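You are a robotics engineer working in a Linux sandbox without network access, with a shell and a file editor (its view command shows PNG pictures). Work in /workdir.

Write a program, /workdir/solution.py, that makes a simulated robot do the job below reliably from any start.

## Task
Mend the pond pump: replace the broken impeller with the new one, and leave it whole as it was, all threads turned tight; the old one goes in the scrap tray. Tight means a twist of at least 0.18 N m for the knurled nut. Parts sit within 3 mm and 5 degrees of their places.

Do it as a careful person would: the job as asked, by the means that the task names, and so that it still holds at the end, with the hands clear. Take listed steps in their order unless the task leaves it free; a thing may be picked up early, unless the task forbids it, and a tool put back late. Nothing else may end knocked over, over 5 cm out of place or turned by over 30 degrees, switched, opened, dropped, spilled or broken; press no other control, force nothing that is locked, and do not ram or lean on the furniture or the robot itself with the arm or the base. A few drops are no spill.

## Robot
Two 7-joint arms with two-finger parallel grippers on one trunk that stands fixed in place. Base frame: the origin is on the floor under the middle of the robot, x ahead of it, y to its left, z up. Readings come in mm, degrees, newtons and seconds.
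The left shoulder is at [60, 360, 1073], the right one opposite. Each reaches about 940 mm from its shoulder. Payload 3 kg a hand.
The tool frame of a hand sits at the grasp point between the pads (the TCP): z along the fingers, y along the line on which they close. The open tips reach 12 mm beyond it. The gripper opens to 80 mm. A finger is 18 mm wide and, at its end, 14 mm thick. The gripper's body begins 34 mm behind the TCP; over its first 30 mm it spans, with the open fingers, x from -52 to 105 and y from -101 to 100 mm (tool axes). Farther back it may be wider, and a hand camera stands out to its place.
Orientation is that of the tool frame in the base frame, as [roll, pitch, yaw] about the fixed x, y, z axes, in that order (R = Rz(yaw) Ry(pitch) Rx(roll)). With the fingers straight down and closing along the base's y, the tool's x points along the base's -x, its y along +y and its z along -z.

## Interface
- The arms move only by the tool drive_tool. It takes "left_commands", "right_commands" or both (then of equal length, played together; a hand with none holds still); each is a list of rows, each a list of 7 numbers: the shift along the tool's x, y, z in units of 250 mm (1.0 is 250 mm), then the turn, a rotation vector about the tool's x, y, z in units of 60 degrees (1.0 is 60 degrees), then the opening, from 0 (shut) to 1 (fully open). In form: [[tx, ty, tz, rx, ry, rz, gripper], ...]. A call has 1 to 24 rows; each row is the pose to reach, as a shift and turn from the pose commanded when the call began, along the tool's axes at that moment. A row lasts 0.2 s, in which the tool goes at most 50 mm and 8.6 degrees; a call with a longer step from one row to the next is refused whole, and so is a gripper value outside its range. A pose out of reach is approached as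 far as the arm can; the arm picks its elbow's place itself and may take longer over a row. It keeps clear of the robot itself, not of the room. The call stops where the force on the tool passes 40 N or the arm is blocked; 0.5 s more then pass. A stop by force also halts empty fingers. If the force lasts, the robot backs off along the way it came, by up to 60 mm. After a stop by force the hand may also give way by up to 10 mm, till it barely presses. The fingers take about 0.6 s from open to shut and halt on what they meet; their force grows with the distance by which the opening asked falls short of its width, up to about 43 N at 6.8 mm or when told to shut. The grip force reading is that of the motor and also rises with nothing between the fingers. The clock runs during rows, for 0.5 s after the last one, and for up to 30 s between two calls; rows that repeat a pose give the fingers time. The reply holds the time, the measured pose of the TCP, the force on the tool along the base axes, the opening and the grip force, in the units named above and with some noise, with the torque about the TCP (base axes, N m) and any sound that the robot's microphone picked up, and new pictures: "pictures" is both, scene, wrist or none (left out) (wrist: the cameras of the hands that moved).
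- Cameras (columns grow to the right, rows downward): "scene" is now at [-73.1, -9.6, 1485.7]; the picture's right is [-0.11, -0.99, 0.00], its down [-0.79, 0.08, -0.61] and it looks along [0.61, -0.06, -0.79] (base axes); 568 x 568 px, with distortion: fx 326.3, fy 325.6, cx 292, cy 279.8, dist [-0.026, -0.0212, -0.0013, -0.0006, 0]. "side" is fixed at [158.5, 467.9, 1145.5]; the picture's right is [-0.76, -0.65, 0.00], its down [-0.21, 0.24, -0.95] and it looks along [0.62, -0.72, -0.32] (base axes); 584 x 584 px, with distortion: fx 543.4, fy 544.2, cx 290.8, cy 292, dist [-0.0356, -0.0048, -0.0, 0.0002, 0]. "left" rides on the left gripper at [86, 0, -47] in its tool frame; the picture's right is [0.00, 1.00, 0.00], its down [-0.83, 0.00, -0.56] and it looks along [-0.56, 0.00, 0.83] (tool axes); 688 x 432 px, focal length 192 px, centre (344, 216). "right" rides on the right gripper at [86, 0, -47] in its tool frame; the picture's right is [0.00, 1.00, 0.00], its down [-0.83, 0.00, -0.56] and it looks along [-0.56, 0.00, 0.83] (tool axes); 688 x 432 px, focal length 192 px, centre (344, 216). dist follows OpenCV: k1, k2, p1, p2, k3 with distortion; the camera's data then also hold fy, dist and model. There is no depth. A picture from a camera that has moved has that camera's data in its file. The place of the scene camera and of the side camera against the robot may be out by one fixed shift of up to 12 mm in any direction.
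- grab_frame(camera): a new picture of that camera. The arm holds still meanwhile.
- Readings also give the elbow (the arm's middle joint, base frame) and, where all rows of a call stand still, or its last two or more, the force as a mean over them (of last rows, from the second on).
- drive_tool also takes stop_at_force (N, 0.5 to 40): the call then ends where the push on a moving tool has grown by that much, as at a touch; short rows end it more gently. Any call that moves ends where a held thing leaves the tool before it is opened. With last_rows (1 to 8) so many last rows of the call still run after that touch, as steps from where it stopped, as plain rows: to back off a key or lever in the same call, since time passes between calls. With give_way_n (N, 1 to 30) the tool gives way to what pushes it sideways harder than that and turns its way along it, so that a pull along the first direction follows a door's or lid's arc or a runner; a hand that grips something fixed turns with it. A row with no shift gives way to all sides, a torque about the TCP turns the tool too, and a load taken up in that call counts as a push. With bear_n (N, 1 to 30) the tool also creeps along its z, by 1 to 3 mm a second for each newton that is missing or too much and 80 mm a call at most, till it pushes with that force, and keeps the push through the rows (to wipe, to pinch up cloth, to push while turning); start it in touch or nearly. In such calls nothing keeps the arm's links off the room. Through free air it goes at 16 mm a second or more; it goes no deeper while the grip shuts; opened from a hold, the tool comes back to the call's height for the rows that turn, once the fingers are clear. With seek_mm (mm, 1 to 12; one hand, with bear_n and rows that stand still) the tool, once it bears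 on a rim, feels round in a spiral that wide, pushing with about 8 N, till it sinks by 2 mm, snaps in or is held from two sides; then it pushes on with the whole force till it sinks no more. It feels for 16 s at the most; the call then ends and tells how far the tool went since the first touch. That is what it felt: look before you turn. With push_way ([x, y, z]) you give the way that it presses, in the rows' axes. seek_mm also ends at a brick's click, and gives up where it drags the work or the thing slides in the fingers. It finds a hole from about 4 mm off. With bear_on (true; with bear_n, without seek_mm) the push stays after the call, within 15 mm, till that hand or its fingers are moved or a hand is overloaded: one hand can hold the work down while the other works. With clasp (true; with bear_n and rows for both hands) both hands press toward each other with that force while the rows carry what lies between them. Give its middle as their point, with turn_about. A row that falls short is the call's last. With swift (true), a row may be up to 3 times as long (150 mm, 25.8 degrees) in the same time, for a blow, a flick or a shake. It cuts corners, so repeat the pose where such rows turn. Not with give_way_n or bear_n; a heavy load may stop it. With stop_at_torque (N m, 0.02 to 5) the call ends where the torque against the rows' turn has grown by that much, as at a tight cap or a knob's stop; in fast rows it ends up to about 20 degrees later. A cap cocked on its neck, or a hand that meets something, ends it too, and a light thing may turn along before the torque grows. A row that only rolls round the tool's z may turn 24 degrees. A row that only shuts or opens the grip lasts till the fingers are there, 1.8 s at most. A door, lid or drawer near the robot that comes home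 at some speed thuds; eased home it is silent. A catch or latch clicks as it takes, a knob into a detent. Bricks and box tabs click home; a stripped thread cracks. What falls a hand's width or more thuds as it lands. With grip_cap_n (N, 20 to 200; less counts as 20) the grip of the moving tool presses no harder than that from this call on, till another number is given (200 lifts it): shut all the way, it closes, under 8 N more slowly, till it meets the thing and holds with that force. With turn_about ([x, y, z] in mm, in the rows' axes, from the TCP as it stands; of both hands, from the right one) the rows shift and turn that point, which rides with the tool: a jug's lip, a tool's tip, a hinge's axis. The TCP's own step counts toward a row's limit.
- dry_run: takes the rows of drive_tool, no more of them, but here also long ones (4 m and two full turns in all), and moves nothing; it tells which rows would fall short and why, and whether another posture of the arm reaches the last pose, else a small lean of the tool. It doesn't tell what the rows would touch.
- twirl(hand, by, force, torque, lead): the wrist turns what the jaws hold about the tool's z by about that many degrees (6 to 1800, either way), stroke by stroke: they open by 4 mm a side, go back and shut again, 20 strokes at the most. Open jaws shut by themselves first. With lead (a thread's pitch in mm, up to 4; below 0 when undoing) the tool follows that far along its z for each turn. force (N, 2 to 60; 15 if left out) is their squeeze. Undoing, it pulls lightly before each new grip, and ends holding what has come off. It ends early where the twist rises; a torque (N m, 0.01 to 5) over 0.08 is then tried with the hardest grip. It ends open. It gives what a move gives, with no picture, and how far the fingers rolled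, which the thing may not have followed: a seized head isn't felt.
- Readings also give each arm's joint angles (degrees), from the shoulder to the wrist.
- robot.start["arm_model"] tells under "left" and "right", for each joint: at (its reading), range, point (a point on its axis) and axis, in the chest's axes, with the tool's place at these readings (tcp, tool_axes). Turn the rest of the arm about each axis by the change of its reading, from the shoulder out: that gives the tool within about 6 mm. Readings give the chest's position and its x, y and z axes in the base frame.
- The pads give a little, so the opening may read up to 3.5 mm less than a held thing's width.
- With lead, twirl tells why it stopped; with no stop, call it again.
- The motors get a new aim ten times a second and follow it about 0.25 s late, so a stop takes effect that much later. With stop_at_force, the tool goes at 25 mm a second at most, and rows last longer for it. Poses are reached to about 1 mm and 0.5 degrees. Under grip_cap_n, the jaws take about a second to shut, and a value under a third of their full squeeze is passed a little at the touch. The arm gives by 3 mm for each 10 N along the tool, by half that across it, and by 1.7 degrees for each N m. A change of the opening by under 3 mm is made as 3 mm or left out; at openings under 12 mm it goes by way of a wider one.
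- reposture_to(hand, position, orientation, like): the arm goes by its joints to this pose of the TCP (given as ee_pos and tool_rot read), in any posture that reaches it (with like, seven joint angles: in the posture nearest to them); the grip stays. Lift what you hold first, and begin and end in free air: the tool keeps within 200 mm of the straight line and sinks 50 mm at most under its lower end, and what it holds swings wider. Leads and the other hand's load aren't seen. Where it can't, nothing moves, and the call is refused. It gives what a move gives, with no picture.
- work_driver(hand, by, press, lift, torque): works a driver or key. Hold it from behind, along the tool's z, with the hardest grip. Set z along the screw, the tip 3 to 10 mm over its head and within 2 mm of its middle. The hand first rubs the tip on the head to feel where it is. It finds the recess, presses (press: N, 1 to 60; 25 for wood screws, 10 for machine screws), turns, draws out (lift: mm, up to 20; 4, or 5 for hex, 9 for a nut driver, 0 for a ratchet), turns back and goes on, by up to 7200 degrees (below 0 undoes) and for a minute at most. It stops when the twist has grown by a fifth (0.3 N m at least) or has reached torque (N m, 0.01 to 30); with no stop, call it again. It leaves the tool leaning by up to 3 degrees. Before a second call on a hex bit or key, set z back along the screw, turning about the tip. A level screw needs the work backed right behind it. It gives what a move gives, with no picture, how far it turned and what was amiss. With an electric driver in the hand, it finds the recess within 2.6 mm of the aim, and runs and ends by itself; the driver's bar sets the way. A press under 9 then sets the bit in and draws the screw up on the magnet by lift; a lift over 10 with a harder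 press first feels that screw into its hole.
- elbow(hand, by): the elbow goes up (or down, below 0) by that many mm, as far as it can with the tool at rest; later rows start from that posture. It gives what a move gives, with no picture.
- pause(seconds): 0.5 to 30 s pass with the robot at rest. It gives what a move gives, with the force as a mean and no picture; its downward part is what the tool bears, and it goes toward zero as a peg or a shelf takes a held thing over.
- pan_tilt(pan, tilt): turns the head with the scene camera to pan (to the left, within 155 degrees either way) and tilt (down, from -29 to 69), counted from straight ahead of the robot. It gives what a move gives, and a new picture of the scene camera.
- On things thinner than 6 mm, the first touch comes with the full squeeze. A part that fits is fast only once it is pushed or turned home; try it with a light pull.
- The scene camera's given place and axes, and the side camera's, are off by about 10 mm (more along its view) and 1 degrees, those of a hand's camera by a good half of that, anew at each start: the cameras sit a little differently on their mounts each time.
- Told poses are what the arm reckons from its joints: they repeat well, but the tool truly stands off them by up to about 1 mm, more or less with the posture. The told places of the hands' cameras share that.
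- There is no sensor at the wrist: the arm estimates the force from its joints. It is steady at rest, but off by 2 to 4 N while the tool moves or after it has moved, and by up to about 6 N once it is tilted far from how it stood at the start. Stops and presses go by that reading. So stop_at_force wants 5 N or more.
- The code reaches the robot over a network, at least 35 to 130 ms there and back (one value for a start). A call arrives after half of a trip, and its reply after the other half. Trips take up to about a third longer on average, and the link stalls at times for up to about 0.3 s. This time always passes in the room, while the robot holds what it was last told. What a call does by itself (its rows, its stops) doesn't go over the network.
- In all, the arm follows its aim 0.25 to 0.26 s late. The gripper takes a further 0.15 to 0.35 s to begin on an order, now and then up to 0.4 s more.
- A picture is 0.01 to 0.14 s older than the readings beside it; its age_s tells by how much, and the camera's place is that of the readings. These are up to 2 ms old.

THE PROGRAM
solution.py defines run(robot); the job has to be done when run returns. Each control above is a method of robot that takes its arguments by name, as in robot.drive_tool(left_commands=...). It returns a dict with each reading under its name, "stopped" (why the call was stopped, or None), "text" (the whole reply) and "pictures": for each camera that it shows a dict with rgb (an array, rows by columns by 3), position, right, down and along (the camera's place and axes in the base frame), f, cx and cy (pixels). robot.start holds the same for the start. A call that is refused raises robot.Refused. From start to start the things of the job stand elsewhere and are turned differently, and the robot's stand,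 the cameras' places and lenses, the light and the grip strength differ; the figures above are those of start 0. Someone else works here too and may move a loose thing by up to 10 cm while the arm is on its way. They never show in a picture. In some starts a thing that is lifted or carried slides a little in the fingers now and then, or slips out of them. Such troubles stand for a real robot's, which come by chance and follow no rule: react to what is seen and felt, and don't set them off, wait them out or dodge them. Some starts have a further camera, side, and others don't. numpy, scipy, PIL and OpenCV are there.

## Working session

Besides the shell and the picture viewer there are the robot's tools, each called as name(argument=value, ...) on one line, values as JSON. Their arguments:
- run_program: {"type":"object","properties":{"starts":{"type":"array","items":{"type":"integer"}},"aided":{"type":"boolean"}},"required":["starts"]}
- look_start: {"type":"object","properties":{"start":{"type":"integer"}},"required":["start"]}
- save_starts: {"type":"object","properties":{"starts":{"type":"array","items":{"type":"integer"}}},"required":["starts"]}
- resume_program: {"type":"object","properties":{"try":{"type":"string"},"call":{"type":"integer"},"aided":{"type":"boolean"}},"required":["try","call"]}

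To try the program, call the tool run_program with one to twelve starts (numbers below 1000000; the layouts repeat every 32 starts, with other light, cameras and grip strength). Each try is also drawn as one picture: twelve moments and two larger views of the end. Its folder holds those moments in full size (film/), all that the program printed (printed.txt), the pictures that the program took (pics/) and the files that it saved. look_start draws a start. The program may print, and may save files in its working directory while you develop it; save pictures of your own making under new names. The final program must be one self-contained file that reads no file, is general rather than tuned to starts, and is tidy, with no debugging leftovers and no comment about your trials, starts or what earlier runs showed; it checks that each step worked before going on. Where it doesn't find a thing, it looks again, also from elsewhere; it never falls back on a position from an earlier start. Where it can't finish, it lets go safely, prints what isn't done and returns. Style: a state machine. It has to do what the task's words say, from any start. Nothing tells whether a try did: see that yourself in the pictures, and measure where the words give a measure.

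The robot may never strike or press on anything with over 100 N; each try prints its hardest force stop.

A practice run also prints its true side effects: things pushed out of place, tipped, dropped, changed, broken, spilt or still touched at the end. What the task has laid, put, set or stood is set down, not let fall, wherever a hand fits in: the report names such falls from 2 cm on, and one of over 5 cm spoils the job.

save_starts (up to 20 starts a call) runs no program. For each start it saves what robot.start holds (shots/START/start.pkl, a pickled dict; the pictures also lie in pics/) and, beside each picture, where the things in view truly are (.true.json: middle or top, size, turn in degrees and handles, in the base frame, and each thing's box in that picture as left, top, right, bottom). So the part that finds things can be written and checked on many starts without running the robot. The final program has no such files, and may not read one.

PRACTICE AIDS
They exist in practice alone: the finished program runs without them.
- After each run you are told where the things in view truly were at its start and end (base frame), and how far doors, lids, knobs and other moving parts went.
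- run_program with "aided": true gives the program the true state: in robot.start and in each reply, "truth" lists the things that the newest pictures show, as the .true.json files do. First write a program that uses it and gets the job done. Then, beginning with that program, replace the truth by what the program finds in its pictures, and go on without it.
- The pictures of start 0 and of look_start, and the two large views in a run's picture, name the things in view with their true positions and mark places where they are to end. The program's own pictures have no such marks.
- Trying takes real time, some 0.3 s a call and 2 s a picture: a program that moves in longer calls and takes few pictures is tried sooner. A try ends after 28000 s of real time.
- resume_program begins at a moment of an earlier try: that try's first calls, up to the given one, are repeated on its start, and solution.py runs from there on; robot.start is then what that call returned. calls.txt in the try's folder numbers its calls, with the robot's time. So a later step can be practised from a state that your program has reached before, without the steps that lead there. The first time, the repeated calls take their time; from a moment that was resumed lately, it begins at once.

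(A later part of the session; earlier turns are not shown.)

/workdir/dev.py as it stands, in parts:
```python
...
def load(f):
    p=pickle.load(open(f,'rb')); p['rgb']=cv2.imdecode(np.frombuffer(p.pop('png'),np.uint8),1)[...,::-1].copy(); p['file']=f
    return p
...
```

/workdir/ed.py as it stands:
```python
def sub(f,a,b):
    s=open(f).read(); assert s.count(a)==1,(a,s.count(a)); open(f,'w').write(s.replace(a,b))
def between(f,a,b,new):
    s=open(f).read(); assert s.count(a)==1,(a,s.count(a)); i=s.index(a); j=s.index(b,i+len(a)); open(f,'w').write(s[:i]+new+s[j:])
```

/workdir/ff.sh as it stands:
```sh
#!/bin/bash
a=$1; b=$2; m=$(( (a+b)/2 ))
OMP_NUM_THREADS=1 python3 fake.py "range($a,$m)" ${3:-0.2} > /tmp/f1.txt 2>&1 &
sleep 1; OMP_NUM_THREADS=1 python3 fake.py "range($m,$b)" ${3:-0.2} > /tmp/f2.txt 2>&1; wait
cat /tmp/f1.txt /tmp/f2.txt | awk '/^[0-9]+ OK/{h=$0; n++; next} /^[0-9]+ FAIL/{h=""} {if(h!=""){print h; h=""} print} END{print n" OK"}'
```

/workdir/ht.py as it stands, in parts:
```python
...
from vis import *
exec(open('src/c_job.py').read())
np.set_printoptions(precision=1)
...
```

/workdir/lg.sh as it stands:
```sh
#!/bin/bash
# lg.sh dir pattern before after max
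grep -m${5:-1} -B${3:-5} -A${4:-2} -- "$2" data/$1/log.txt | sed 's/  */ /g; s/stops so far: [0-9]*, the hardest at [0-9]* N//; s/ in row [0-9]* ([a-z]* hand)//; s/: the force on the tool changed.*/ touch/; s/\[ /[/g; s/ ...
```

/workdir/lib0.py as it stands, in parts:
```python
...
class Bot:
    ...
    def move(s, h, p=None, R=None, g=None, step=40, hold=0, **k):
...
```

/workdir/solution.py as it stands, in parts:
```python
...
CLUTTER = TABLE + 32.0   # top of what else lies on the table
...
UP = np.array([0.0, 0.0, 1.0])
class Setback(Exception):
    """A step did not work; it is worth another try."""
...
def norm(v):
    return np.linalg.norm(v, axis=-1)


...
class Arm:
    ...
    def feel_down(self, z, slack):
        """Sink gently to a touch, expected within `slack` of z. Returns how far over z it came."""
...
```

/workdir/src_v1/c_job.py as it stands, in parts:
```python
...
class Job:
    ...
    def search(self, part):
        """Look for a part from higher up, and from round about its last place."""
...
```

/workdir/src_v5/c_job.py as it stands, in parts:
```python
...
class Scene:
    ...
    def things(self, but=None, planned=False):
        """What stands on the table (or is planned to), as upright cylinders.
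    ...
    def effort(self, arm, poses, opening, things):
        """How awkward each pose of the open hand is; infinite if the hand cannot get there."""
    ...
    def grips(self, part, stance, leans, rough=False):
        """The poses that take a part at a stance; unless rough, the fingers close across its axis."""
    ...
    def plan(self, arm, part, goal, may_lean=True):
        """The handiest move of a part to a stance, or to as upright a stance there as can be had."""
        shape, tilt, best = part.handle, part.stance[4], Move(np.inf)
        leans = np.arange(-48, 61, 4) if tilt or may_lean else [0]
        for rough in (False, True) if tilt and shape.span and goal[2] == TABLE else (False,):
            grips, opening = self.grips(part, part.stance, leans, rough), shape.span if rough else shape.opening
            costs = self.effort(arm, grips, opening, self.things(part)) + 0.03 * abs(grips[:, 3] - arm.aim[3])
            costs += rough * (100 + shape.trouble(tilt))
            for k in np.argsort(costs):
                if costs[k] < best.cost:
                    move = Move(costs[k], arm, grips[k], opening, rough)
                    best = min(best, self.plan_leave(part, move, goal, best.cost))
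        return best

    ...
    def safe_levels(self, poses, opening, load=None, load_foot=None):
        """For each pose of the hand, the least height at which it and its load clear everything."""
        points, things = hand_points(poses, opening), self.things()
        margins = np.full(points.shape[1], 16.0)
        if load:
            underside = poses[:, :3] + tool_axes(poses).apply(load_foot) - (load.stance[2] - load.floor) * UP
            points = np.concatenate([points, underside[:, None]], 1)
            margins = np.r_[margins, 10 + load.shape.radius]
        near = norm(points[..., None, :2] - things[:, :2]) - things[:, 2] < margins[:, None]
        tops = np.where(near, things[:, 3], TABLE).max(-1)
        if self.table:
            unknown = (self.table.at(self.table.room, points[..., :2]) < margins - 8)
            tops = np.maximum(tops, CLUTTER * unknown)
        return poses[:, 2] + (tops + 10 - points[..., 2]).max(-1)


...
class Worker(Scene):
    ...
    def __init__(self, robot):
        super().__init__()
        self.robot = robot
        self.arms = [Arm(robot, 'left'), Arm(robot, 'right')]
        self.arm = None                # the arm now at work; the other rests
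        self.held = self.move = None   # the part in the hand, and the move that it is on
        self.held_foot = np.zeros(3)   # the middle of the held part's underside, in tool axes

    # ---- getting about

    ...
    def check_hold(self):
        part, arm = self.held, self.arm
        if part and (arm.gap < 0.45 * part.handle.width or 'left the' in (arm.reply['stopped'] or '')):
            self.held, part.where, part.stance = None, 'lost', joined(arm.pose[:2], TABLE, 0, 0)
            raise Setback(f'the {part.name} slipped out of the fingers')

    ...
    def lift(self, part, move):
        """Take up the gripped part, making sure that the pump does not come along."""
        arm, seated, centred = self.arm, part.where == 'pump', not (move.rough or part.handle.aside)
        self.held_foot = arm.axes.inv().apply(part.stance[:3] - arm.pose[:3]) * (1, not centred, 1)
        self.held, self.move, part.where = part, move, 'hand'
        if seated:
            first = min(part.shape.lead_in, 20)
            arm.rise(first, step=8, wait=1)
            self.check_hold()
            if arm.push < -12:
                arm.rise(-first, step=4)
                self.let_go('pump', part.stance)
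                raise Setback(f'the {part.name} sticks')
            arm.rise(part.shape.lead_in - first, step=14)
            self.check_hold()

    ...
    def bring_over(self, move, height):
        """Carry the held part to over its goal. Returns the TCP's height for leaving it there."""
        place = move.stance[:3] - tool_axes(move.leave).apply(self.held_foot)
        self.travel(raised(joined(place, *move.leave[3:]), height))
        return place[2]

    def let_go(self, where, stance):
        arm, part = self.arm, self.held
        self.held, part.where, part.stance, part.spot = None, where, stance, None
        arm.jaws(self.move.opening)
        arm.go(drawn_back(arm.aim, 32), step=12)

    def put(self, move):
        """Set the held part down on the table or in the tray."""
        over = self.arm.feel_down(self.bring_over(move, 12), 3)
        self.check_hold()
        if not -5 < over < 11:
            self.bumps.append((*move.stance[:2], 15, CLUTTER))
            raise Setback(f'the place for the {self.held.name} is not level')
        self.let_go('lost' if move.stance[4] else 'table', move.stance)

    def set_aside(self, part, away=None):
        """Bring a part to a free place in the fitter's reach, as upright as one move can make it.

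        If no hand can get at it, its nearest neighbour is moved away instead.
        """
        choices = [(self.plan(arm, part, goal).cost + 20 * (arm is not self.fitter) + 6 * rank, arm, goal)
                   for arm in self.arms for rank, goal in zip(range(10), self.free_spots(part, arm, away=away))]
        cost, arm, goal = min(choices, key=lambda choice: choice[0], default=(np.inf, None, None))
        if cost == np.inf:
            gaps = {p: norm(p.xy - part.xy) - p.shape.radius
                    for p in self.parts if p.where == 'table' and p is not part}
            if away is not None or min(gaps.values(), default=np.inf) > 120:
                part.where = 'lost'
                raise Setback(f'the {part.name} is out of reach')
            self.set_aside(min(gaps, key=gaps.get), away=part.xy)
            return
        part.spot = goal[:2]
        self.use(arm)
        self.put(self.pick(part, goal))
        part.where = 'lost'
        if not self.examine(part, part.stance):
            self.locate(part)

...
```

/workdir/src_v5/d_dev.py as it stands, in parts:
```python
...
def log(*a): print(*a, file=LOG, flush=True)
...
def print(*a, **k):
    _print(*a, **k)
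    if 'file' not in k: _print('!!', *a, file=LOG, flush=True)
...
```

```bash
cd /workdir && W=200 ./lg.sh 031_start2004 "keep still" 62 12 | grep -v "= find"
```

```text
 = look_at_tray [804 -262.]
===== old_out after call 211
===== new_in after call 211
212 471s r new_in.install.measure_pump.look_at_pump.use.rest.travel [595 -164.6 989.6 19.8 0.] F [-0.2 0.3 -0.6] T 0.2 g 80.0
213 474s r new_in.install.measure_pump.look_at_pump.use.rest.unwind [379.2 -343.8 1060.3 3 -0.1] F [-1.8 -0.6 -1.] T 0.08 g 80.0 q [3 -41.9 -0.1 158.2 -0.1 63.6 -0.1]
214 476s l new_in.install.measure_pump.look_at_pump.use.unwind [595.5 165.2 989.9 -20 -0.1] F [0.5 0.6 0.] T -0.14 g 34.3 q [19.2 8.9 0.8 119.8 -0.1 51.2 0.]
215 479s l new_in.install.measure_pump.look_at_pump.look_round.look.travel [718.7 94.4 884.5 52.9 0.] F [-0.3 0.2 0.7] T -0.04 g 80.0
 pic 35 
216 481s l new_in.install.measure_pump.look_at_pump.look_round.look.travel [719 94.4 884.7 -66.7 0.4] F [-0.2 0.4 -0.6] T -0.02 g 80.0
 pic 36 
217 484s l new_in.install.measure_pump.look_at_pump.look_round.look.travel [719 95 885.5 -186.8 0.1] F [-0.5 0.4 -0.5] T -0.17 g 80.0
 pic 37 
 = look_at_pump [718.9 94.6] -37.8
 = plan_move new impeller cost 44 grip [836.1 355.3 804 -135 0.] leave [718.9 94.6 826 -135 0.] stance [718.9 94.6 762 0 0.]
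218 488s l new_in.install.pick.reach_round.look.travel [836.5 355.9 849.6 -135.2 -0.1] F [0.3 0.4 -0.9] T 0.08 g 33.9
 pic 38 
!! Trying to seat the new impeller: the new impeller is not where it was.
219 489s l free_hand.jaws [836.5 355.8 849.7 -135.2 -0.1] F [0.2 0.5 -0.9] T 0.09 g 42.1
220 490s l free_hand [836.5 355.8 884.3 -135.2 -0.1] F [0.9 0.3 0.1] T -0.27 g 42.1
221 492s l tidy_up.locate.scan.look_round.look.travel [836.2 355.2 901.3 -50.3 0.2] F [-0.2 1 -0.1] T -0.03 g 80.0
 pic 39 
222 494s l tidy_up.locate.scan.look_round.look.travel [836.1 354.9 900.8 49.9 -0.1] F [0.6 0.7 -0.2] T -0.17 g 80.0
 pic 40 
 = hunt blue 0.85[918.3 278.3 748.9 137.7 68.8] 0.85[918.3 278.3 748.7 137.6 68.6] 0.85[918.2 278.3 748.7 137.6 68.6]
223 501s l tidy_up.locate.examine.scan.look_round.look.travel [844.9 314.6 864.5 71.4 0.1] F [-0.5 0.7 0.7] T -0.14 g 80.0 cpu 5.0
 pic 41 
224 503s l tidy_up.locate.examine.scan.look_round.look.travel [844.9 315.1 865 -48.3 0.1] F [-0.3 0.4 0.1] T -0.22 g 80.0
 pic 42 
225 506s l tidy_up.locate.examine.scan.look_round.look.travel [844.6 315.1 864.5 -168.2 0.] F [0.7 1.1 0.] T -0.09 g 80.0
 pic 43 
 = hunt blue 0.73[917.5 277.8 750.1 136.7 69.1] 0.73[917.6 277.7 750 136.7 69.2] 0.73[917.6 277.7 750 136.7 69.3]
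 = examine new impeller True table [917.5 277.8 749.3 136.7 69.1]
 = locate new impeller table [917.5 277.8 749.3 136.7 69.1]
===== new_in after call 225
 = plan_move new impeller cost 84 grip [875.3 317.5 771.5 -43.3 -36.] leave [674 -92 802 -133.3 33.1] stance [674 -92 740 46.7 0.]
226 519s l new_in.install.set_aside.pick.reach_round.look.travel [856.1 335.6 808 -43.3 -35.8] F [0.2 2.6 -1.1] T -0.32 g 34.3 cpu 9.6
 pic 44 
 = sight new impeller table [920 277.9 749.3 139.6 69.1]
 = plan_move new impeller cost 82 grip [875.9 315.4 771.5 -40.4 -24.] leave [674 -92 802 -130.4 45.1] stance [674 -92 740 49.6 0.]
227 521s l new_in.install.set_aside.pick.reach_round.look.travel [862.1 327.3 812.7 -40.4 -23.9] F [0.9 2.4 -0.2] T -0.15 g 34.3
 pic 45 
 = sight new impeller table [918.9 277.3 749.3 137.6 69.1]
 = plan_move new impeller cost 81 grip [876.2 316.4 771.5 -42.4 -36.] leave [674 -92 802 -132.4 33.1] stance [674 -92 740 47.6 0.]
228 523s l new_in.install.set_aside.pick.reach_round.look.travel [856.6 334.2 807.7 -42.7 -35.6] F [0.6 1.5 -0.8] T -0.13 g 34.3
 pic 46 
 = sight new impeller table [919.8 277.6 749.3 138.6 69.1]
 = plan_move new impeller cost 82 grip [876.4 315.8 771.5 -41.4 -24.] leave [674 -92 802 -131.4 45.1] stance [674 -92 740 48.6 0.]
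229 525s l new_in.install.set_aside.pick.reach_round.look.travel [862.4 328 812.4 -41.3 -23.7] F [0.9 2.1 -1.5] T -0.15 g 34.3
 pic 47 
 = sight new impeller table [917.9 276.9 749.3 136.1 69.1]
 = plan_move new impeller cost 81 grip [876.2 317 771.5 -43.9 -36.] leave [674 -92 802 -133.9 33.1] stance [674 -92 740 46.1 0.]
230 527s l new_in.install.set_aside.pick.reach_round.look.travel [857 335.1 808.3 -43.9 -35.9] F [0.2 1.4 -1.4] T -0.1 g 34.3
 pic 48 
 = sight new impeller table [919.7 277.9 749.3 139.3 69.1]
 = plan_move new impeller cost 82 grip [875.8 315.6 771.5 -40.7 -24.] leave [674 -92 802 -130.7 45.1] stance [674 -92 740 49.3 0.]
!! Trying to seat the new impeller: the new impeller does not keep still.
231 528s l free_hand.jaws [856.9 335.1 808.2 -43.9 -35.9] F [0.2 1.4 -1.4] T -0.1 g 42.5
232 529s l free_hand [842.3 349.9 836.4 -43.9 -35.9] F [0.8 2.8 -1.3] T -0.41 g 42.5
===== new_in after call 232
 = plan_move new impeller cost 82 grip [875.8 315.6 771.5 -40.7 -24.] leave [674 -92 802 -130.7 45.1] stance [674 -92 740 49.3 0.]
233 532s l new_in.install.set_aside.pick.reach_round.look.travel [861.9 327.8 812.8 -40.7 -24.] F [1.2 1.4 -1.5] T -0.29 g 34.3
 pic 49 
 = sight new impeller table [918.4 277.6 749.3 137.2 69.1]
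 = plan_move new impeller cost 81 grip [875.9 317 771.5 -42.8 -36.] leave [674 -92 802 -132.8 33.1] stance [674 -92 740 47.2 0.]
234 534s l new_in.install.set_aside.pick.reach_round.look.travel [856.5 334.9 808.3 -42.7 -35.8] F [-0.3 2.6 -1.5] T -0.27 g 34.3
 pic 50 
 = sight new impeller table [919.7 277.7 749.3 139.1 69.1]
 = plan_move new impeller cost 82 grip [876 315.7 771.5 -40.9 -24.] leave [674 -92 802 -130.9 45.1] stance [674 -92 740 49.1 0.]
```

```bash
cd /workdir && cat > sl.py <<'E'
import re,glob,numpy as np,collections
R=collections.defaultdict(list)
for f in sorted(glob.glob('data/02[0-4]_start*/log.txt')+glob.glob('data/03[1-9]_start*/log.txt')):
    L=open(f).read().splitlines(); name=None; z=None
    for i,l in enumerate(L):
        m=re.search(r'= plan_move (\w+ \w+) cost',l)
        if m: name=m.group(1); leave=np.array(re.search(r'leave \[(.*?)\]',l).group(1).split(),float); st=np.array(re.search(r'stance \[(.*?)\]',l).group(1).split(),float); grip=np.array(re.search(r'grip \[(.*?)\]',l).group(1).split(),float)
        if re.search(r'(put|install)\.let_go\.jaws',l):
            p=np.array(re.search(r'\[(.*?)\]',l).group(1).split(),float)
            if abs(grip[4]-leave[4])<1 and st[4]==0 and 'free_hand' not in l: R[name,'install.let' in l].append((round(p[2]-leave[2],1),f.split('/')[1]))
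for k,v in R.items():
    v.sort(); print(k,len(v),v[:2],'...',[x[0] for x in v[-14:]],v[-1][1])
E
python3 sl.py; grep -h -c "not level" data/0[23]*/log.txt | sort | uniq -c
```

```text
('strainer cage', False) 68 [(np.float64(-1.3), '022_start117'), (np.float64(-1.1), '024_start82')] ... [np.float64(0.1), np.float64(0.1), np.float64(0.1), np.float64(0.2), np.float64(0.2), np.float64(0.2), np.float64(0.3), np.float64(0.4), np.float64(0.4), np.float64(0.4), np.float64(0.4), np.float64(0.4), np.float64(0.6), np.float64(6.0)] 024_start130
('knurled nut', False) 213 [(np.float64(-1.0), '022_start116'), (np.float64(-0.8), '021_start75')] ... [np.float64(1.1), np.float64(1.1), np.float64(1.1), np.float64(1.2), np.float64(1.2), np.float64(1.2), np.float64(1.4), np.float64(1.4), np.float64(1.4), np.float64(1.4), np.float64(1.7), np.float64(2.4), np.float64(3.3), np.float64(3.4)] 022_start106
('pump cover', False) 71 [(np.float64(-1.2), '022_start124'), (np.float64(-1.0), '031_start2005')] ... [np.float64(0.3), np.float64(0.5), np.float64(0.5), np.float64(0.6), np.float64(0.6), np.float64(0.6), np.float64(0.7), np.float64(0.7), np.float64(0.8), np.float64(0.8), np.float64(1.1), np.float64(1.3), np.float64(1.4), np.float64(4.3)] 020_start33
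('new impeller', True) 68 [(np.float64(-1.4), '031_start2007'), (np.float64(-1.1), '021_start78')] ... [np.float64(0.3), np.float64(0.3), np.float64(0.4), np.float64(0.4), np.float64(0.4), np.float64(0.4), np.float64(0.4), np.float64(0.4), np.float64(0.6), np.float64(0.6), np.float64(0.7), np.float64(0.7), np.float64(5.3), np.float64(6.3)] 023_start1001
('pump cover', True) 68 [(np.float64(-1.3), '031_start2007'), (np.float64(-1.1), '024_start74')] ... [np.float64(0.2), np.float64(0.2), np.float64(0.2), np.float64(0.2), np.float64(0.3), np.float64(0.3), np.float64(0.3), np.float64(0.3), np.float64(0.4), np.float64(0.4), np.float64(0.4), np.float64(0.5), np.float64(0.5), np.float64(0.8)] 023_start1011
('knurled nut', True) 197 [(np.float64(-1.3), '023_start1000'), (np.float64(-1.2), '022_start125')] ... [np.float64(0.6), np.float64(0.6), np.float64(0.7), np.float64(0.8), np.float64(0.9), np.float64(1.8), np.float64(1.8), np.float64(2.4), np.float64(2.5), np.float64(2.5), np.float64(2.5), np.float64(2.5), np.float64(2.9), np.float64(3.1)] 022_start120
('strainer cage', True) 65 [(np.float64(-0.1), '021_start83'), (np.float64(0.1), '031_start2006')] ... [np.float64(2.0), np.float64(2.0), np.float64(2.0), np.float64(2.1), np.float64(2.2), np.float64(2.2), np.float64(2.3), np.float64(2.4), np.float64(2.4), np.float64(2.5), np.float64(2.5), np.float64(2.6), np.float64(2.8), np.float64(7.1)] 023_start1001
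('broken impeller', False) 107 [(np.float64(-1.5), '031_start2001'), (np.float64(-1.1), '021_start74')] ... [np.float64(0.4), np.float64(0.4), np.float64(0.5), np.float64(0.6), np.float64(0.6), np.float64(0.6), np.float64(0.7), np.float64(0.8), np.float64(0.8), np.float64(0.8), np.float64(0.9), np.float64(1.8), np.float64(2.5), np.float64(5.0)] 021_start81
('new impeller', False) 20 [(np.float64(-0.9), '022_start125'), (np.float64(-0.9), '031_start2000')] ... [np.float64(0.0), np.float64(0.1), np.float64(0.2), np.float64(0.2), np.float64(0.2), np.float64(0.4), np.float64(0.4), np.float64(0.5), np.float64(0.6), np.float64(0.7), np.float64(0.7), np.float64(0.9), np.float64(0.9), np.float64(1.3)] 023_start1001
     74 0
      3 1
      1 2
```

```bash
cd /workdir && W=200 ./lg.sh 031_start2005 "not where it was" 50 40 | grep -v "= find\| pic \|look_round"
```

```text
166 375s l cover_off.pick.lift.rise [707.8 212.9 853 -76.6 0.1] F [1 -1.9 -2.3] T -0.07 g 29.3
167 376s l cover_off.pick.lift.rise [708 212.9 854.3 -76.7 0.1] F [1.2 -2 -2.4] T -0.09 g 29.3
168 379s l cover_off.put.bring_over.travel [753.3 412.2 774.1 -76.7 0.1] F [1.1 -0.9 -0.6] T 0.14 g 29.3
169 381s l cover_off.put.feel_down.rise [753.9 412.1 763 -76.7 0.1] F [1.5 -0.9 1.6] T -0.01 g 29.3 stopped touch
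170 382s l cover_off.put.let_go.jaws [753.9 412.1 763 -76.7 0.1] F [1.4 -0.8 1.5] T 0.01 g 44.3
171 384s l cover_off.put.let_go [753.2 412.7 794.6 -76.7 0.1] F [-0.4 -1.5 -0.4] T -0.01 g 44.3
===== old_out after call 171
 = free_spot broken impeller [698 44 740 0 0.]
 = plan_move broken impeller cost 36 grip [708.5 212.6 826 -76.6 0.] leave [698 44 804 -76.6 0.] stance [698 44 740 -46.6 0.]
172 386s l old_out.pick.reach_round.look.travel [708.3 212.5 871.7 -76.7 0.1] F [-0.2 -0.5 -0.9] T 0.0 g 34.3
 = sight broken impeller pump [708.7 212 762 -46.6 0.]
 = plan_move broken impeller cost 36 grip [708.7 212 826 -76.6 0.] leave [698 44 804 -76.6 0.] stance [698 44 740 -46.6 0.]
173 388s l old_out.pick.reach_round [708.5 212.7 857.9 -76.7 0.1] F [-0.4 -1.8 0.6] T 0.03 g 34.3
174 390s l old_out.pick.reach_round.creep [708.8 212.2 826.4 -76.7 0.1] F [0.6 -1.1 2.4] T -0.01 g 34.3
175 391s l old_out.pick.shut_on.jaws [708.7 212.2 826.4 -76.7 0.1] F [0.5 -1.3 2.5] T -0.01 g 13.2
176 392s l old_out.pick.lift.rise [708.2 212.4 845.5 -76.7 0.1] F [0.3 -1.3 -0.3] T -0.01 g 13.2
177 393s l old_out.pick.lift.rise [708.1 212.6 873.8 -76.7 0.1] F [1.5 -0.6 -1.5] T -0.14 g 13.2
178 396s l old_out.put.bring_over.travel [697.5 44.7 816.3 -76.7 0.1] F [0.3 -2.4 -2.3] T -0.06 g 13.2
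179 399s l old_out.put.feel_down.rise [697.5 44.4 804.2 -76.7 0.1] F [0.9 -2.1 -0.5] T 0.0 g 13.2 stopped touch
180 400s l old_out.put.let_go.jaws [697.5 44.3 804.1 -76.7 0.1] F [1 -2.1 -0.5] T 0.01 g 34.2
181 401s l old_out.put.let_go [697.7 44.5 835.9 -76.7 0.1] F [2 -1.2 0.6] T 0.02 g 34.2
===== old_out after call 181
182 405s l old_out.use.rest.travel [595.5 165.5 990.3 -19.9 0.2] F [0.4 -1.1 1.4] T 0.0 g 34.2
183 407s l old_out.use.rest.unwind [379.3 343.4 1060.2 -3 -0.] F [0.5 -0.9 -0.3] T 0.02 g 34.2 q [3.1 -41.7 -0.1 158.1 0 63.6 0.]
184 409s r old_out.use.unwind [596.5 -164.5 990.5 20 0.1] F [-2.3 0 0.2] T 0.0 g 80.0 q [18.6 9.1 1.5 119.4 -0.3 51.6 0.3]
 = calibrate [1.12, -0.12, 6.53, -0.25, 0.19, -0.08] [708.7 212.1]
 = look_at_tray [831.4 -30.6]
 = plan_move broken impeller cost 36 grip [698 44 804 28.4 -20.] leave [831.4 -30.6 808 28.4 -20.] stance [831.4 -30.6 744 -46.6 0.]
191 430s r old_out.pick.reach_round.look.travel [684.4 36.4 846.7 28.4 -20.2] F [-0.3 1.4 1.9] T -0.18 g 34.5
!! Trying to put the broken impeller in the tray: the broken impeller is not where it was.
192 431s r free_hand.jaws [684.4 36.4 846.7 28.4 -20.1] F [-0.3 1.5 2.] T -0.18 g 42.5
193 433s r free_hand [674.1 31.1 878.7 28.4 -20.1] F [0.7 2.6 0.] T -0.16 g 42.5
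 = hunt brown 0.81[606.2 -11.5 748.9 30.7 68.1] 0.78[606.1 -11.4 750.8 30.6 70.7] 0.73[606.1 -11.5 751 30.7 71.]
 = hunt brown 0.73[606.1 -11.2 751.6 30.5 70.8] 0.73[606.1 -11.3 751.6 30.5 70.7] 0.73[606.1 -11.2 751.6 30.5 70.7]
 = examine broken impeller True table [606.1 -11.2 750.2 30.5 70.8]
 = locate broken impeller table [606.1 -11.2 750.2 30.5 70.8]
===== old_out after call 198
199 467s r old_out.use.rest.travel [595.7 -165.3 989.4 20 -0.] F [-0.4 0.7 0.6] T -0.02 g 80.0 cpu 10.7
200 469s r old_out.use.rest.unwind [379.4 -343.4 1059.4 3 -0.1] F [0.8 1.6 -0.9] T 0.09 g 80.0 q [3 -41.8 -0.1 158.2 0.1 63.4 -0.2]
201 472s l old_out.use.unwind [595.8 165 989.6 -20.1 -0.1] F [-1.1 -0.6 0.8] T -0.02 g 34.2 q [18.2 9 1.8 119.8 -0.2 51.2 0.1]
 = look_at_tray [833.1 -31.8]
 = plan_move broken impeller cost 798 grip [656.5 18.5 770.6 -149.5 -24.] leave [810 -18.8 774.6 -29.5 -24.] stance [861 -47.6 754.2 150.5 70.8]
203 477s l old_out.pick.reach_round.look.travel [671.7 28.6 811.4 -149.5 -23.7] F [-0.7 -0.3 0.3] T -0.05 g 34.3
 = sight broken impeller table [604.4 -12.4 750.2 30.9 70.8]
 = plan_move broken impeller cost 789 grip [654.6 17.6 770.6 -149.1 -24.] leave [810 -18.9 774.6 -29.1 -24.] stance [861.1 -47.4 754.2 150.9 70.8]
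204 479s l old_out.pick.reach_round [666.3 24.6 800.1 -149 -24.2] F [0.7 0 0.2] T -0.03 g 34.3
205 481s l old_out.pick.reach_round.creep [654.1 17.9 771 -149 -24.2] F [0.7 1 0.7] T -0.02 g 34.3
206 482s l old_out.pick.shut_on.jaws [654 17.8 770.8 -149.1 -23.7] F [0.1 1 0.4] T -0.02 g 13.2
207 487s l old_out.put.bring_over.travel [789.8 -13.7 845 -45.2 -22.9] F [0.6 -1.8 -1.5] T 0.01 g 13.2
208 489s l old_out.put.bring_over.travel [810.7 -18.2 812.6 -29.1 -23.7] F [1.7 -0.9 0.4] T 0.01 g 13.2
209 491s l old_out.put.bring_over.travel.creep [810.4 -18.7 786.7 -29.1 -23.7] F [2.6 -2.2 1.3] T 0.09 g 13.2
210 492s l old_out.put.bring_over.travel [810.4 -18.7 786.3 -29.1 -23.7] F [2.6 -2.1 1.] T 0.1 g 13.2
```

```bash
cd /workdir && W=200 ./lg.sh 031_start2000 "fingers missed" 10 90 | grep -v " pic \|look_round"
```

```text
 = look_at_pump [677.1 -49.4] 34.6
 = plan_move knurled nut cost 13 grip [810 -228 758 80 0.] leave [681.2 -100.3 840.1 80 0.] stance [681.2 -100.3 822.1 35 0.]
393 823s r nuts_on.install.pick.reach_round.look.travel [810.3 -227.5 802.4 80.2 0.] F [1.1 -0.5 0.6] T 0.13 g 33.4
 = find glinting 0.78[810.4 -227.5 740 0 0.]
 = sight knurled nut table [810.4 -227.5 740 35 0.]
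 = plan_move knurled nut cost 10 grip [810.4 -227.5 758 80 0.] leave [681.2 -100.3 840.1 80 0.] stance [681.2 -100.3 822.1 35 0.]
394 825s r nuts_on.install.pick.reach_round [810.4 -227.6 789.9 80.2 -0.1] F [0.9 -0.1 0.] T 0.13 g 33.4
395 827s r nuts_on.install.pick.reach_round.creep [810.5 -227.5 758 80.3 -0.1] F [1 -0.3 1.2] T 0.14 g 33.4
396 829s r nuts_on.install.pick.shut_on.jaws [810.5 -227.4 758.1 79.7 -0.1] F [0.4 -0.6 1.4] T 0.12 g 0.0
!! Trying to turn the nuts tight: the fingers missed the knurled nut.
397 831s r free_hand.jaws [810.5 -227.4 758.1 79.7 -0.1] F [0.4 -0.6 1.4] T 0.13 g 7.9
398 832s r free_hand [810.3 -227.7 793 79.7 -0.1] F [1.6 -1.5 -0.9] T -0.02 g 7.9
 = find glinting 0.76[858.6 -299.4 740 0 0.] 0.51[870.4 -294.3 745.1 203.2 47.] 0.50[870.9 -301.9 745.1 168.9 47.]
 = find glinting 0.62[858.1 -299 740 0 0.] 0.53[865 -299.9 745.1 160.2 47.] 0.49[914.7 -223.6 752.5 80.6 90.]
 = hunt glinting 0.82[858.8 -299.4 739.6 0 0.] 0.82[858.8 -299.4 739.6 0 0.] 0.79[858.8 -299.2 739.7 227.6 0.7]
 = find glinting 0.69[858.2 -299.7 740 0 0.] 0.47[869.4 -317.4 752.5 122.1 90.] 0.46[870.8 -316.5 752.5 126.5 90.]
 = find glinting 0.72[858.6 -299.8 740 0 0.] 0.56[862.4 -293.1 745.1 234.8 47.] 0.52[875.8 -288.5 752.5 214.4 90.]
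 = find glinting 0.74[858 -299 740 0 0.] 0.58[847.4 -292.6 745.1 328.6 47.] 0.52[846.4 -303.4 745.1 20 47.]
 = hunt glinting 0.81[858.3 -299.4 740.3 0 0.] 0.81[858.3 -299.4 740.3 0 0.] 0.81[858.3 -299.4 740.2 0 0.]
 = examine knurled nut True table [858.3 -299.4 740 0 0.]
 = locate knurled nut table [858.3 -299.4 740 0 0.]
===== nuts_on after call 403
 = plan_move knurled nut cost 22 grip [858.3 -299.4 758 165 8.] leave [602 -268 758 135 8.] stance [602 -268 740 -30 0.]
404 875s r nuts_on.install.set_aside.pick.reach_round.look.travel [852.3 -298.1 802.9 164.8 8.2] F [1.3 0.3 2.] T 0.3 g 32.5 cpu 9.9
 = find glinting 0.57[857.9 -298.8 740 0 0.]
 = sight knurled nut table [857.9 -298.8 740 0 0.]
 = plan_move knurled nut cost 22 grip [857.9 -298.8 758 165 8.] leave [602 -268 758 135 8.] stance [602 -268 740 -30 0.]
405 876s r nuts_on.install.set_aside.pick.reach_round [853.6 -297.6 790.2 164.8 8.2] F [-0.8 1.1 -0.4] T 0.08 g 32.5
406 878s r nuts_on.install.set_aside.pick.reach_round.creep [857.4 -298.9 758.6 164.8 8.1] F [0.9 0.6 -0.1] T 0.27 g 32.5
407 880s r nuts_on.install.set_aside.pick.shut_on.jaws [857.5 -298.8 758.5 164.8 8.1] F [1 0.7 -0.1] T 0.26 g 24.8
408 883s r nuts_on.install.set_aside.put.bring_over.travel [601.9 -266.9 770.2 135.1 7.9] F [-0.7 0.3 -1.] T 0.15 g 21.0 stopped: the held thing left the tool; the commanded pose is now the measured o
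!! Trying to turn the nuts tight: the knurled nut slipped out of the fingers.
409 884s r free_hand.jaws [601.9 -266.8 770.6 135.1 7.9] F [0 -0.1 -1.4] T 0.12 g 28.9
410 886s r free_hand [598.1 -263.8 804.8 135.1 7.9] F [0.8 -1.1 -2.4] T 0.04 g 28.9
 = find glinting 0.83[604.6 -268.5 740 0 0.] 0.69[610.5 -257.5 745.1 239 47.] 0.69[606.1 -256 745.1 262.2 47.]
 = find glinting 0.77[603.4 -268.5 740 0 0.] 0.75[612.3 -276.2 745.1 139.1 47.] 0.59[614.4 -273 745.1 157.3 47.]
 = hunt glinting 0.92[603.1 -268.3 740.5 0 0.] 0.92[603.1 -268.3 740.5 0 0.] 0.88[603.5 -269.1 740.5 296.1 -3.4]
 = find glinting 0.69[603.4 -268.2 740 0 0.] 0.56[612.7 -286.8 752.5 116.8 90.] 0.54[611.1 -287.7 752.5 111.5 90.]
 = find glinting 0.78[604.5 -268.1 740 0 0.] 0.50[613.9 -260.1 745.1 219.1 47.] 0.48[614.7 -261.5 745.1 210.9 47.]
 = find glinting 0.69[602.7 -267.7 740 0 0.] 0.44[590.6 -265.2 745.1 346.1 47.] 0.41[590.3 -268.5 745.1 2 47.]
 = hunt glinting 0.77[603.2 -267.8 740.6 0 0.] 0.77[603.2 -267.7 740.7 0 0.] 0.77[603.2 -267.8 740.5 0 0.]
 = examine knurled nut True table [603.2 -267.8 740 0 0.]
 = locate knurled nut table [603.2 -267.8 740 0 0.]
===== nuts_on after call 415
 = find dark 0.82[677 -49.5 810 0 0.]
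 = look_at_pump [677 -49.6] 34.8
 = plan_move knurled nut cost 15 grip [603.2 -267.8 758 120 0.] leave [681.3 -100.4 840.1 120 0.] stance [681.3 -100.4 822.1 0 0.]
419 938s r nuts_on.install.pick.reach_round.look.travel [602.6 -267.6 802.6 120 0.1] F [1.4 -0.4 -0.1] T 0.19 g 33.6
 = find glinting 0.76[602.6 -268.1 740 0 0.]
 = sight knurled nut table [602.6 -268.1 740 0 0.]
 = plan_move knurled nut cost 10 grip [602.6 -268.1 758 120 0.] leave [681.3 -100.4 840.1 120 0.] stance [681.3 -100.4 822.1 0 0.]
420 939s r nuts_on.install.pick.reach_round [602.7 -267.7 790.3 120 0.1] F [1 0 0.1] T 0.27 g 33.6
421 941s r nuts_on.install.pick.reach_round.creep [602.6 -267.6 758 120 0.1] F [0 -0.1 -0.4] T 0.4 g 33.6
422 943s r nuts_on.install.pick.shut_on.jaws [602.5 -267.5 758 120 0.1] F [-0.2 -0.1 -0.7] T 0.39 g 25.5
423 946s r nuts_on.install.bring_over.travel [681.1 -99.8 856.8 120 0.1] F [-0.7 0.4 -1.4] T 0.02 g 25.3
424 947s r nuts_on.install [680.8 -99.9 849.1 120 0.1] F [0.3 1.5 0.4] T 0.06 g 25.3
425 949s r nuts_on.install.feel_down.rise [681.2 -99.7 840.5 120 0.1] F [0.2 0.5 -1.6] T 0.25 g 25.3 stopped touch
426 950s r nuts_on.install.let_go.jaws [681.2 -99.7 840.5 120 0.1] F [0.4 0.2 -1.6] T 0.26 g 33.4
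427 952s r nuts_on.install.let_go [680.4 -99.9 872.6 120 0.1] F [1.4 -0.7 -1.2] T 0.05 g 33.4
428 954s r nuts_on.screw_down.reach_round_nut.reach_round.look.travel [681.3 -100.5 885.2 211.7 0.1] F [-0.1 -0.4 -2.4] T 0.13 g 33.4
 = find glinting 0.67[681.3 -100.1 822.1 0 0.]
 = sight knurled nut pump [681.3 -100.1 822.1 0 0.]
429 956s r nuts_on.screw_down.reach_round_nut.reach_round [681.4 -99.9 872 211.7 0.1] F [1.5 0.2 1.4] T 0.2 g 33.4
430 958s r nuts_on.screw_down.reach_round_nut.reach_round.creep [681.2 -99.4 840.2 211.7 0.1] F [1.9 -1 0.8] T 0.32 g 33.4
431 959s r nuts_on.screw_down.stroke.shut_on.jaws [681.5 -100 840.2 211.7 0.1] F [2 -1.5 0.8] T 0.27 g 25.3
432 962s r nuts_on.screw_down.stroke [681.6 -99.9 839.7 -76.5 0.] F [-0.1 -0.2 2.5] T 0.1 g 25.3
433 963s r nuts_on.screw_down.stroke.jaws [681.6 -99.9 839.8 -76.4 -0.] F [0.8 0 2.3] T 0.12 g 33.3
434 966s r nuts_on.screw_down.stroke [681.2 -99.5 838.9 212.1 -0.1] F [2.5 -1.7 0.4] T 0.16 g 33.3
435 968s r nuts_on.screw_down.stroke.shut_on.jaws [681.5 -99.9 839.1 211.4 -0.1] F [2.7 -1.3 0.7] T 0.13 g 25.1
436 971s r nuts_on.screw_down.stroke [681.4 -99.8 838.2 -76.6 -0.1] F [-0.6 1.2 0.] T 0.16 g 24.8
437 972s r nuts_on.screw_down.stroke.jaws [681.4 -99.8 838.3 -76.5 -0.1] F [0.2 1.2 0.1] T 0.19 g 32.9
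```

```bash
cd /workdir && for d in $(grep -l "not level" data/0[123]*/log.txt | cut -d/ -f2); do echo == $d; W=190 ./lg.sh $d "not level" 4 4 | grep -v " pic "; done; grep -c "install \[.*bear\|does not go into" data/0[23]*/log.txt | grep -v ":0"
```

```text
== 021_start66
179 392s l cover_off.put.bring_over.travel.creep [779.1 395.5 777.5 -48.7 -0.1] F [0.1 0.6 -0.7] T -0.05 g 29.9
180 393s l cover_off.put.bring_over.travel [779 395.5 777.5 -48.7 -0.1] F [0.1 0.7 -0.8] T -0.04 g 29.9
181 394s l cover_off.put.feel_down.rise [779.8 395.5 776.2 -48.9 -0.5] F [0.3 -1.4 -0.6] T -0.2 g 29.9 stopped touch
182 396s l cover_off.put.feel_down.rise [778.6 394.9 776.3 -48.7 -0.4] F [-0.3 1.8 1.9] T -0.19 g 29.9 stopped touch
!! Trying to take the cover off: the place for the pump cover is not level.
 = free_spot pump cover [802 484 740 0 0.]
183 398s l free_hand.put.bring_over.travel [802.6 484 776.3 -48.7 -0.4] F [0.4 -1.1 -1.4] T 0.07 g 29.9
184 400s l free_hand.put.feel_down.rise [803.7 483.7 764.7 -48.6 -0.1] F [-0.5 -0.1 -1.3] T -0.11 g 29.9 stopped touch
185 401s l free_hand.put.let_go.jaws [803.1 484 764.6 -48.6 -0.1] F [-0.7 -0.2 -0.7] T -0.2 g 43.9
== 028_start131
27 265s r free_hand.put.bring_over.travel.creep [820.7 -481.3 808.1 123.1 57.1] F [-0.6 2.4 3.1] T 0.17 g 3.6 stops so far: 1
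28 266s r free_hand.put.bring_over.travel [820.6 -481.2 808.1 123.2 57.1] F [-0.6 2.4 3.2] T 0.18 g 3.6 stops so far: 1
29 268s r free_hand.put.feel_down.rise [820.6 -480.3 807.2 123.9 57.4] F [-2.6 3 3.5] T 0.15 g 3.6 stops so far: 1 stopped touch
30 269s r free_hand.put.feel_down.rise [820.4 -480 807 124.4 57.4] F [-0.8 2.9 4.5] T 0.04 g 3.6 stops so far: 1 stopped touch
!! Trying to press the cage on: the place for the strainer cage is not level.
 = free_spot strainer cage [634 -532 740 0 0.]
31 274s r free_hand.put.bring_over.travel [606.1 -563.4 850.4 -26.3 54.6] F [1.5 1.5 0.5] T 0.13 g 3.6 stops so far: 1 elbow [362.2 -465 1138.9]
32 276s r free_hand.put.bring_over.travel [609.8 -576.1 850.6 -39.6 54.3] F [0.4 1.3 -0.9] T 0.11 g 3.6 the right wrist leant on something, up to 24 N stops so far: 2 stopped: the arm was bl
!! Trying to press the cage on: the right hand did not get through.
== 029_start131
24 256s r cage_on.install.set_aside.put.bring_over.travel.creep [651.9 -489.5 810.1 165.6 -45.] F [0.8 0.1 2.9] T -0.18 g 3.1 elbow [361 -469 1136.9]
25 257s r cage_on.install.set_aside.put.bring_over.travel [651.9 -489.4 810 165.6 -45.] F [1 0.3 2.9] T -0.16 g 3.1 elbow [360.9 -469.1 1138.2]
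26 259s r cage_on.install.set_aside.put.feel_down.rise [651.7 -489.9 809.1 165.2 -45.1] F [1.2 -0.6 3.8] T -0.15 g 3.1 stopped touch
27 260s r cage_on.install.set_aside.put.feel_down.rise [652 -489.3 809.2 165 -45.1] F [1 -0.5 3.1] T -0.14 g 3.1 stopped touch
!! Trying to press the cage on: the place for the strainer cage is not level.
 = free_spot strainer cage [770 -532 740 0 0.]
28 264s r free_hand.put.bring_over.travel [671.5 -514.5 858.4 89.6 -44.8] F [0.6 1.7 -2.3] T -0.03 g 3.1 the right wrist leant on something, up to 26 N stops so far: 1 stopped: the arm was b
!! Trying to press the cage on: the right hand did not get through.
 = free_spot strainer cage [770 -532 740 0 0.]
== 031_start2009
176 408s l old_out.pick.lift.rise [721.5 340.9 845.7 -103.4 -0.1] F [-0.5 0.3 -0.8] T -0.25 g 13.1
177 409s l old_out.pick.lift.rise [721.6 340.9 873.9 -103.4 -0.1] F [-0.4 0.8 -1.8] T -0.25 g 13.1
178 412s l old_out.put.bring_over.travel [777.9 187.9 815.5 -103.4 -0.1] F [-0.8 -0.6 0.6] T -0.07 g 12.8
179 413s l old_out.put.feel_down.rise [778.6 187.9 815.6 -103.4 -0.1] F [0 -0.1 0.7] T -0.08 g 12.8 stopped touch
!! Trying to put the broken impeller in the tray: the place for the broken impeller is not level.
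 = free_spot broken impeller [762 140 740 0 0.]
180 415s l free_hand.put.bring_over.travel [762 140 815.4 -103.4 -0.1] F [-1.3 0.6 1.4] T 0.01 g 12.8
181 417s l free_hand.put.feel_down.rise [763 139.7 815.1 -103.4 -0.1] F [-1.6 0.3 2.1] T 0.05 g 12.8 stopped touch
!! Trying to put the broken impeller in the tray: the place for the broken impeller is not level.
data/022_start105/log.txt:2
data/022_start114/log.txt:1
data/022_start116/log.txt:1
data/022_start119/log.txt:1
data/023_start1000/log.txt:1
data/023_start1001/log.txt:1
data/023_start1019/log.txt:1
data/031_start2002/log.txt:1
data/031_start2004/log.txt:1
data/031_start2006/log.txt:1
data/031_start2007/log.txt:1
data/031_start2008/log.txt:1
```

```bash
cd /workdir && python3 - <<'E'
from ed import *
c='src/c_job.py'
sub(c,"""            costs = self.effort(arm, grips, opening, self.things(part)) + 0.03 * abs(grips[:, 3] - arm.aim[3])
""","""            swing = norm(grips[:, 3:] - arm.aim[3:])
            costs = self.effort(arm, grips, opening, self.things(part)) + 0.03 * swing + 6 * (swing > 5)
""")
sub(c,"""(load.stance[2] - load.floor) * UP
""","""(load.stance[2] - load.floor + 4) * UP
""")
between(c,"    def put(self, move):","\n    def set_aside",'''    def put(self, move):
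        """Set the held part down on the table or in the tray.

        If it touches as early at two places, it has only slid in the fingers.
        """
        over = self.arm.feel_down(self.bring_over(move, 18), 3)
        self.check_hold()
        if not -5 < over < 11 and abs(over - self.early_touch) > 2:
            self.early_touch = max(over, 0)
            self.bumps.append((*move.stance[:2], 15, CLUTTER))
            raise Setback(f'the place for the {self.held.name} is not level')
        self.let_go('lost' if move.stance[4] else 'table', move.stance)
''')
sub(c,"""        self.held_foot = np.zeros(3)   # the middle of the held part's underside, in tool axes
""","""        self.held_foot = np.zeros(3)   # the middle of the held part's underside, in tool axes
        self.early_touch = 0.0         # how much too early it touched down at the last try
""")
sub(c,"""        self.held, self.move, part.where = part, move, 'hand'
""","""        self.held, self.move, self.early_touch, part.where = part, move, 0.0, 'hand'
""")
E
awk 'length>120{print FILENAME": "FNR}' src/[a-c]_*.py; cat src/[a-d]_*.py > solution.py; time ./ff.sh 0 32 0 | tail
```

```text
21 OK 480 calls 68 pics 980s cpu 12
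      hand hits board @new_in.install.set_aside.pick.reach_round
      hand hits board @new_in.install.set_aside.pick.reach_round.creep
      hand hits board @new_in.install.set_aside.pick.shut_on.jaws
32 OK
real	2m6.900s
user	3m53.430s
sys	0m1.828s
```

```bash
cd /workdir && for s in 2006 2004 2001; do echo == $s; grep "drag_pump \|= look_at_pump\|===== pump" data/031_start$s/log.txt | sed 's/  */ /g' | cut -c1-120 | awk '/pump_near|pump_back/{n=7} n>0{print; n--}'; done; grep -n "set_aside" data/031_start2005/log.txt | sed 's/  */ /g' | cut -c1-170 | head -12
```

```text
== 2006
===== pump_near after call 39
 = look_at_pump [800.5 -50.5] -3.8
46 146s r pump_near.drag_pump [717.4 -85.9 833.5 26.1 -7.9] F [ 3.8 4.1 -11.8] T -0.22 g 28.5
49 149s r pump_near.drag_pump [712.2 -87.8 873. 26. -7.9] F [ 0.7 2.2 -1.1] T -0.19 g 44.4
 = look_at_pump [718.5 -85.5] 2.0
 = look_at_pump [718.7 -85.6] 2.0
 = look_at_pump [719.1 -86. ] 1.8
 = look_at_pump [718.4 -85.1] 2.0
 = look_at_pump [718.6 -85.3] 2.2
 = look_at_pump [718.5 -85.5] 2.2
===== pump_back after call 482
 = look_at_pump [719.5 -85.7] 2.0
489 980s r pump_back.drag_pump [800.2 -50.9 834.5 26.2 -7.6] F [-10. -2.1 -6.1] T -0.39 g 28.5
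492 985s r pump_back.drag_pump [796.7 -52.5 872.8 26. -7.9] F [-0.7 0.6 0.1] T -0.32 g 44.4
 = look_at_pump [799.5 -51.3] 1.4
 = look_at_pump [799.7 -51.2] 1.4
== 2004
===== pump_near after call 28
 = look_at_pump [792.4 63.4] -37.6
35 108s l pump_near.drag_pump [719.8 92.9 834.9 -67.8 -4. ] F [ 2.7 1.4 -12.5] T 0.08 g 29.6
38 113s l pump_near.drag_pump [719.4 95.4 874.6 -67.8 -4.2] F [-1.2 1.1 0.5] T 0.05 g 43.7
 = look_at_pump [719.5 94.1] -37.6
 = look_at_pump [719.4 94. ] -37.8
 = look_at_pump [719.7 93.8] -38.2
 = look_at_pump [719.7 93.8] -38.2
 = look_at_pump [718.9 94.6] -37.8
 = look_at_pump [719. 94.6] -37.8
===== pump_back after call 486
 = look_at_pump [720.6 93.4] -37.8
493 1008s l pump_back.drag_pump [791.1 63.6 834.3 -7.8 -3.8] F [-6. 2.8 -8.3] T -0.24 g 29.2
496 1013s l pump_back.drag_pump [791.6 62.9 873.4 -7.5 -3.9] F [ 0.6 0. -0.6] T -0.08 g 44.1
 = look_at_pump [790.5 63. ] -38.4
 = look_at_pump [789.5 63.8] -38.2
== 2001
===== pump_near after call 28
 = look_at_pump [788.3 86.4] 36.4
35 108s l pump_near.drag_pump [727.2 109. 835.2 6.6 0.3] F [ 7.8 -1.6 -12.1] T 0.16 g 29.8
38 112s l pump_near.drag_pump [727.3 109.6 874.4 6.7 -0.2] F [ 0.7 1.3 -2.3] T 0.06 g 43.8
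 = look_at_pump [728.2 108.9] 36.4
 = look_at_pump [728.1 108.8] 36.2
 = look_at_pump [727.8 109.5] 36.8
 = look_at_pump [727.7 109.6] 36.2
 = look_at_pump [728.5 109.4] 36.8
 = look_at_pump [728.5 109.6] 37.0
===== pump_back after call 460
 = look_at_pump [728.3 110. ] 36.4
467 916s l pump_back.drag_pump [ 788.7 86.5 834.5 -113.5 0.1] F [ -6.5 4.7 -11.7] T -0.01 g 29.1
470 921s l pump_back.drag_pump [ 791.1 85.8 873.4 -113.8 0.1] F [ 0.9 0.4 -4.1] T 0.09 g 43.9
 = look_at_pump [788.3 88.1] 37.0
 = look_at_pump [789.1 88.4] 37.0
355:215 505s l new_in.install.set_aside.pick.reach_round.look.travel [511.3 477.2 798.1 12.8 -24. ] F [ 0. -1.7 0.9] T -0.05 g 34.5
359:216 506s l new_in.install.set_aside.pick.reach_round [516.6 478.6 785.1 13.9 -23.9] F [ 0.7 -1.3 1.2] T -0.02 g 34.5
360:217 508s l new_in.install.set_aside.pick.reach_round.creep [528.9 481. 756.5 13.8 -23.9] F [-0.1 -2.2 0.1] T 0.02 g 34.5
361:218 510s l new_in.install.set_aside.pick.shut_on.jaws [528.9 481. 756.6 13.8 -23.9] F [ 0. -2.1 0.2] T 0.02 g 13.0
362:219 515s l new_in.install.set_aside.put.bring_over.travel [656.9 11.5 869.2 43.9 57.5] F [-0.3 1. -2.5] T 0.07 g 13.0
363:220 516s l new_in.install.set_aside.put.bring_over.travel [656.5 10.9 844. 43.8 57.5] F [ 0.2 0.4 -1.3] T -0.02 g 13.0
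364:221 518s l new_in.install.set_aside.put.bring_over.travel.creep [656.4 10.7 805.8 43.8 57.5] F [-0.3 2.1 -1.5] T 0.2 g 13.0
365:222 519s l new_in.install.set_aside.put.bring_over.travel [656.6 10.8 805.8 43.8 57.5] F [-0.6 2.3 -1.6] T 0.22 g 13.0
366:223 522s l new_in.install.set_aside.put.feel_down.rise [657.3 10.5 792.9 43.9 57.4] F [-1.4 1.8 -1.1] T 0.15 g 13.0 stopped in row 10 (left hand): the force on the to
367:224 523s l new_in.install.set_aside.put.let_go.jaws [656.1 11.1 792.9 43.8 57.5] F [-0.5 1.3 -1.5] T 0.15 g 34.0
368:225 524s l new_in.install.set_aside.put.let_go [675.4 29.9 810. 43.9 57.5] F [-0.3 1. -2.2] T 0.04 g 34.0
369:226 527s l new_in.install.set_aside.examine.scan.look_round.look.travel [654.7 9.3 863.8 44.6 -0.3] F [0.6 0.1 1.3] T -0.07 g 79.5
```

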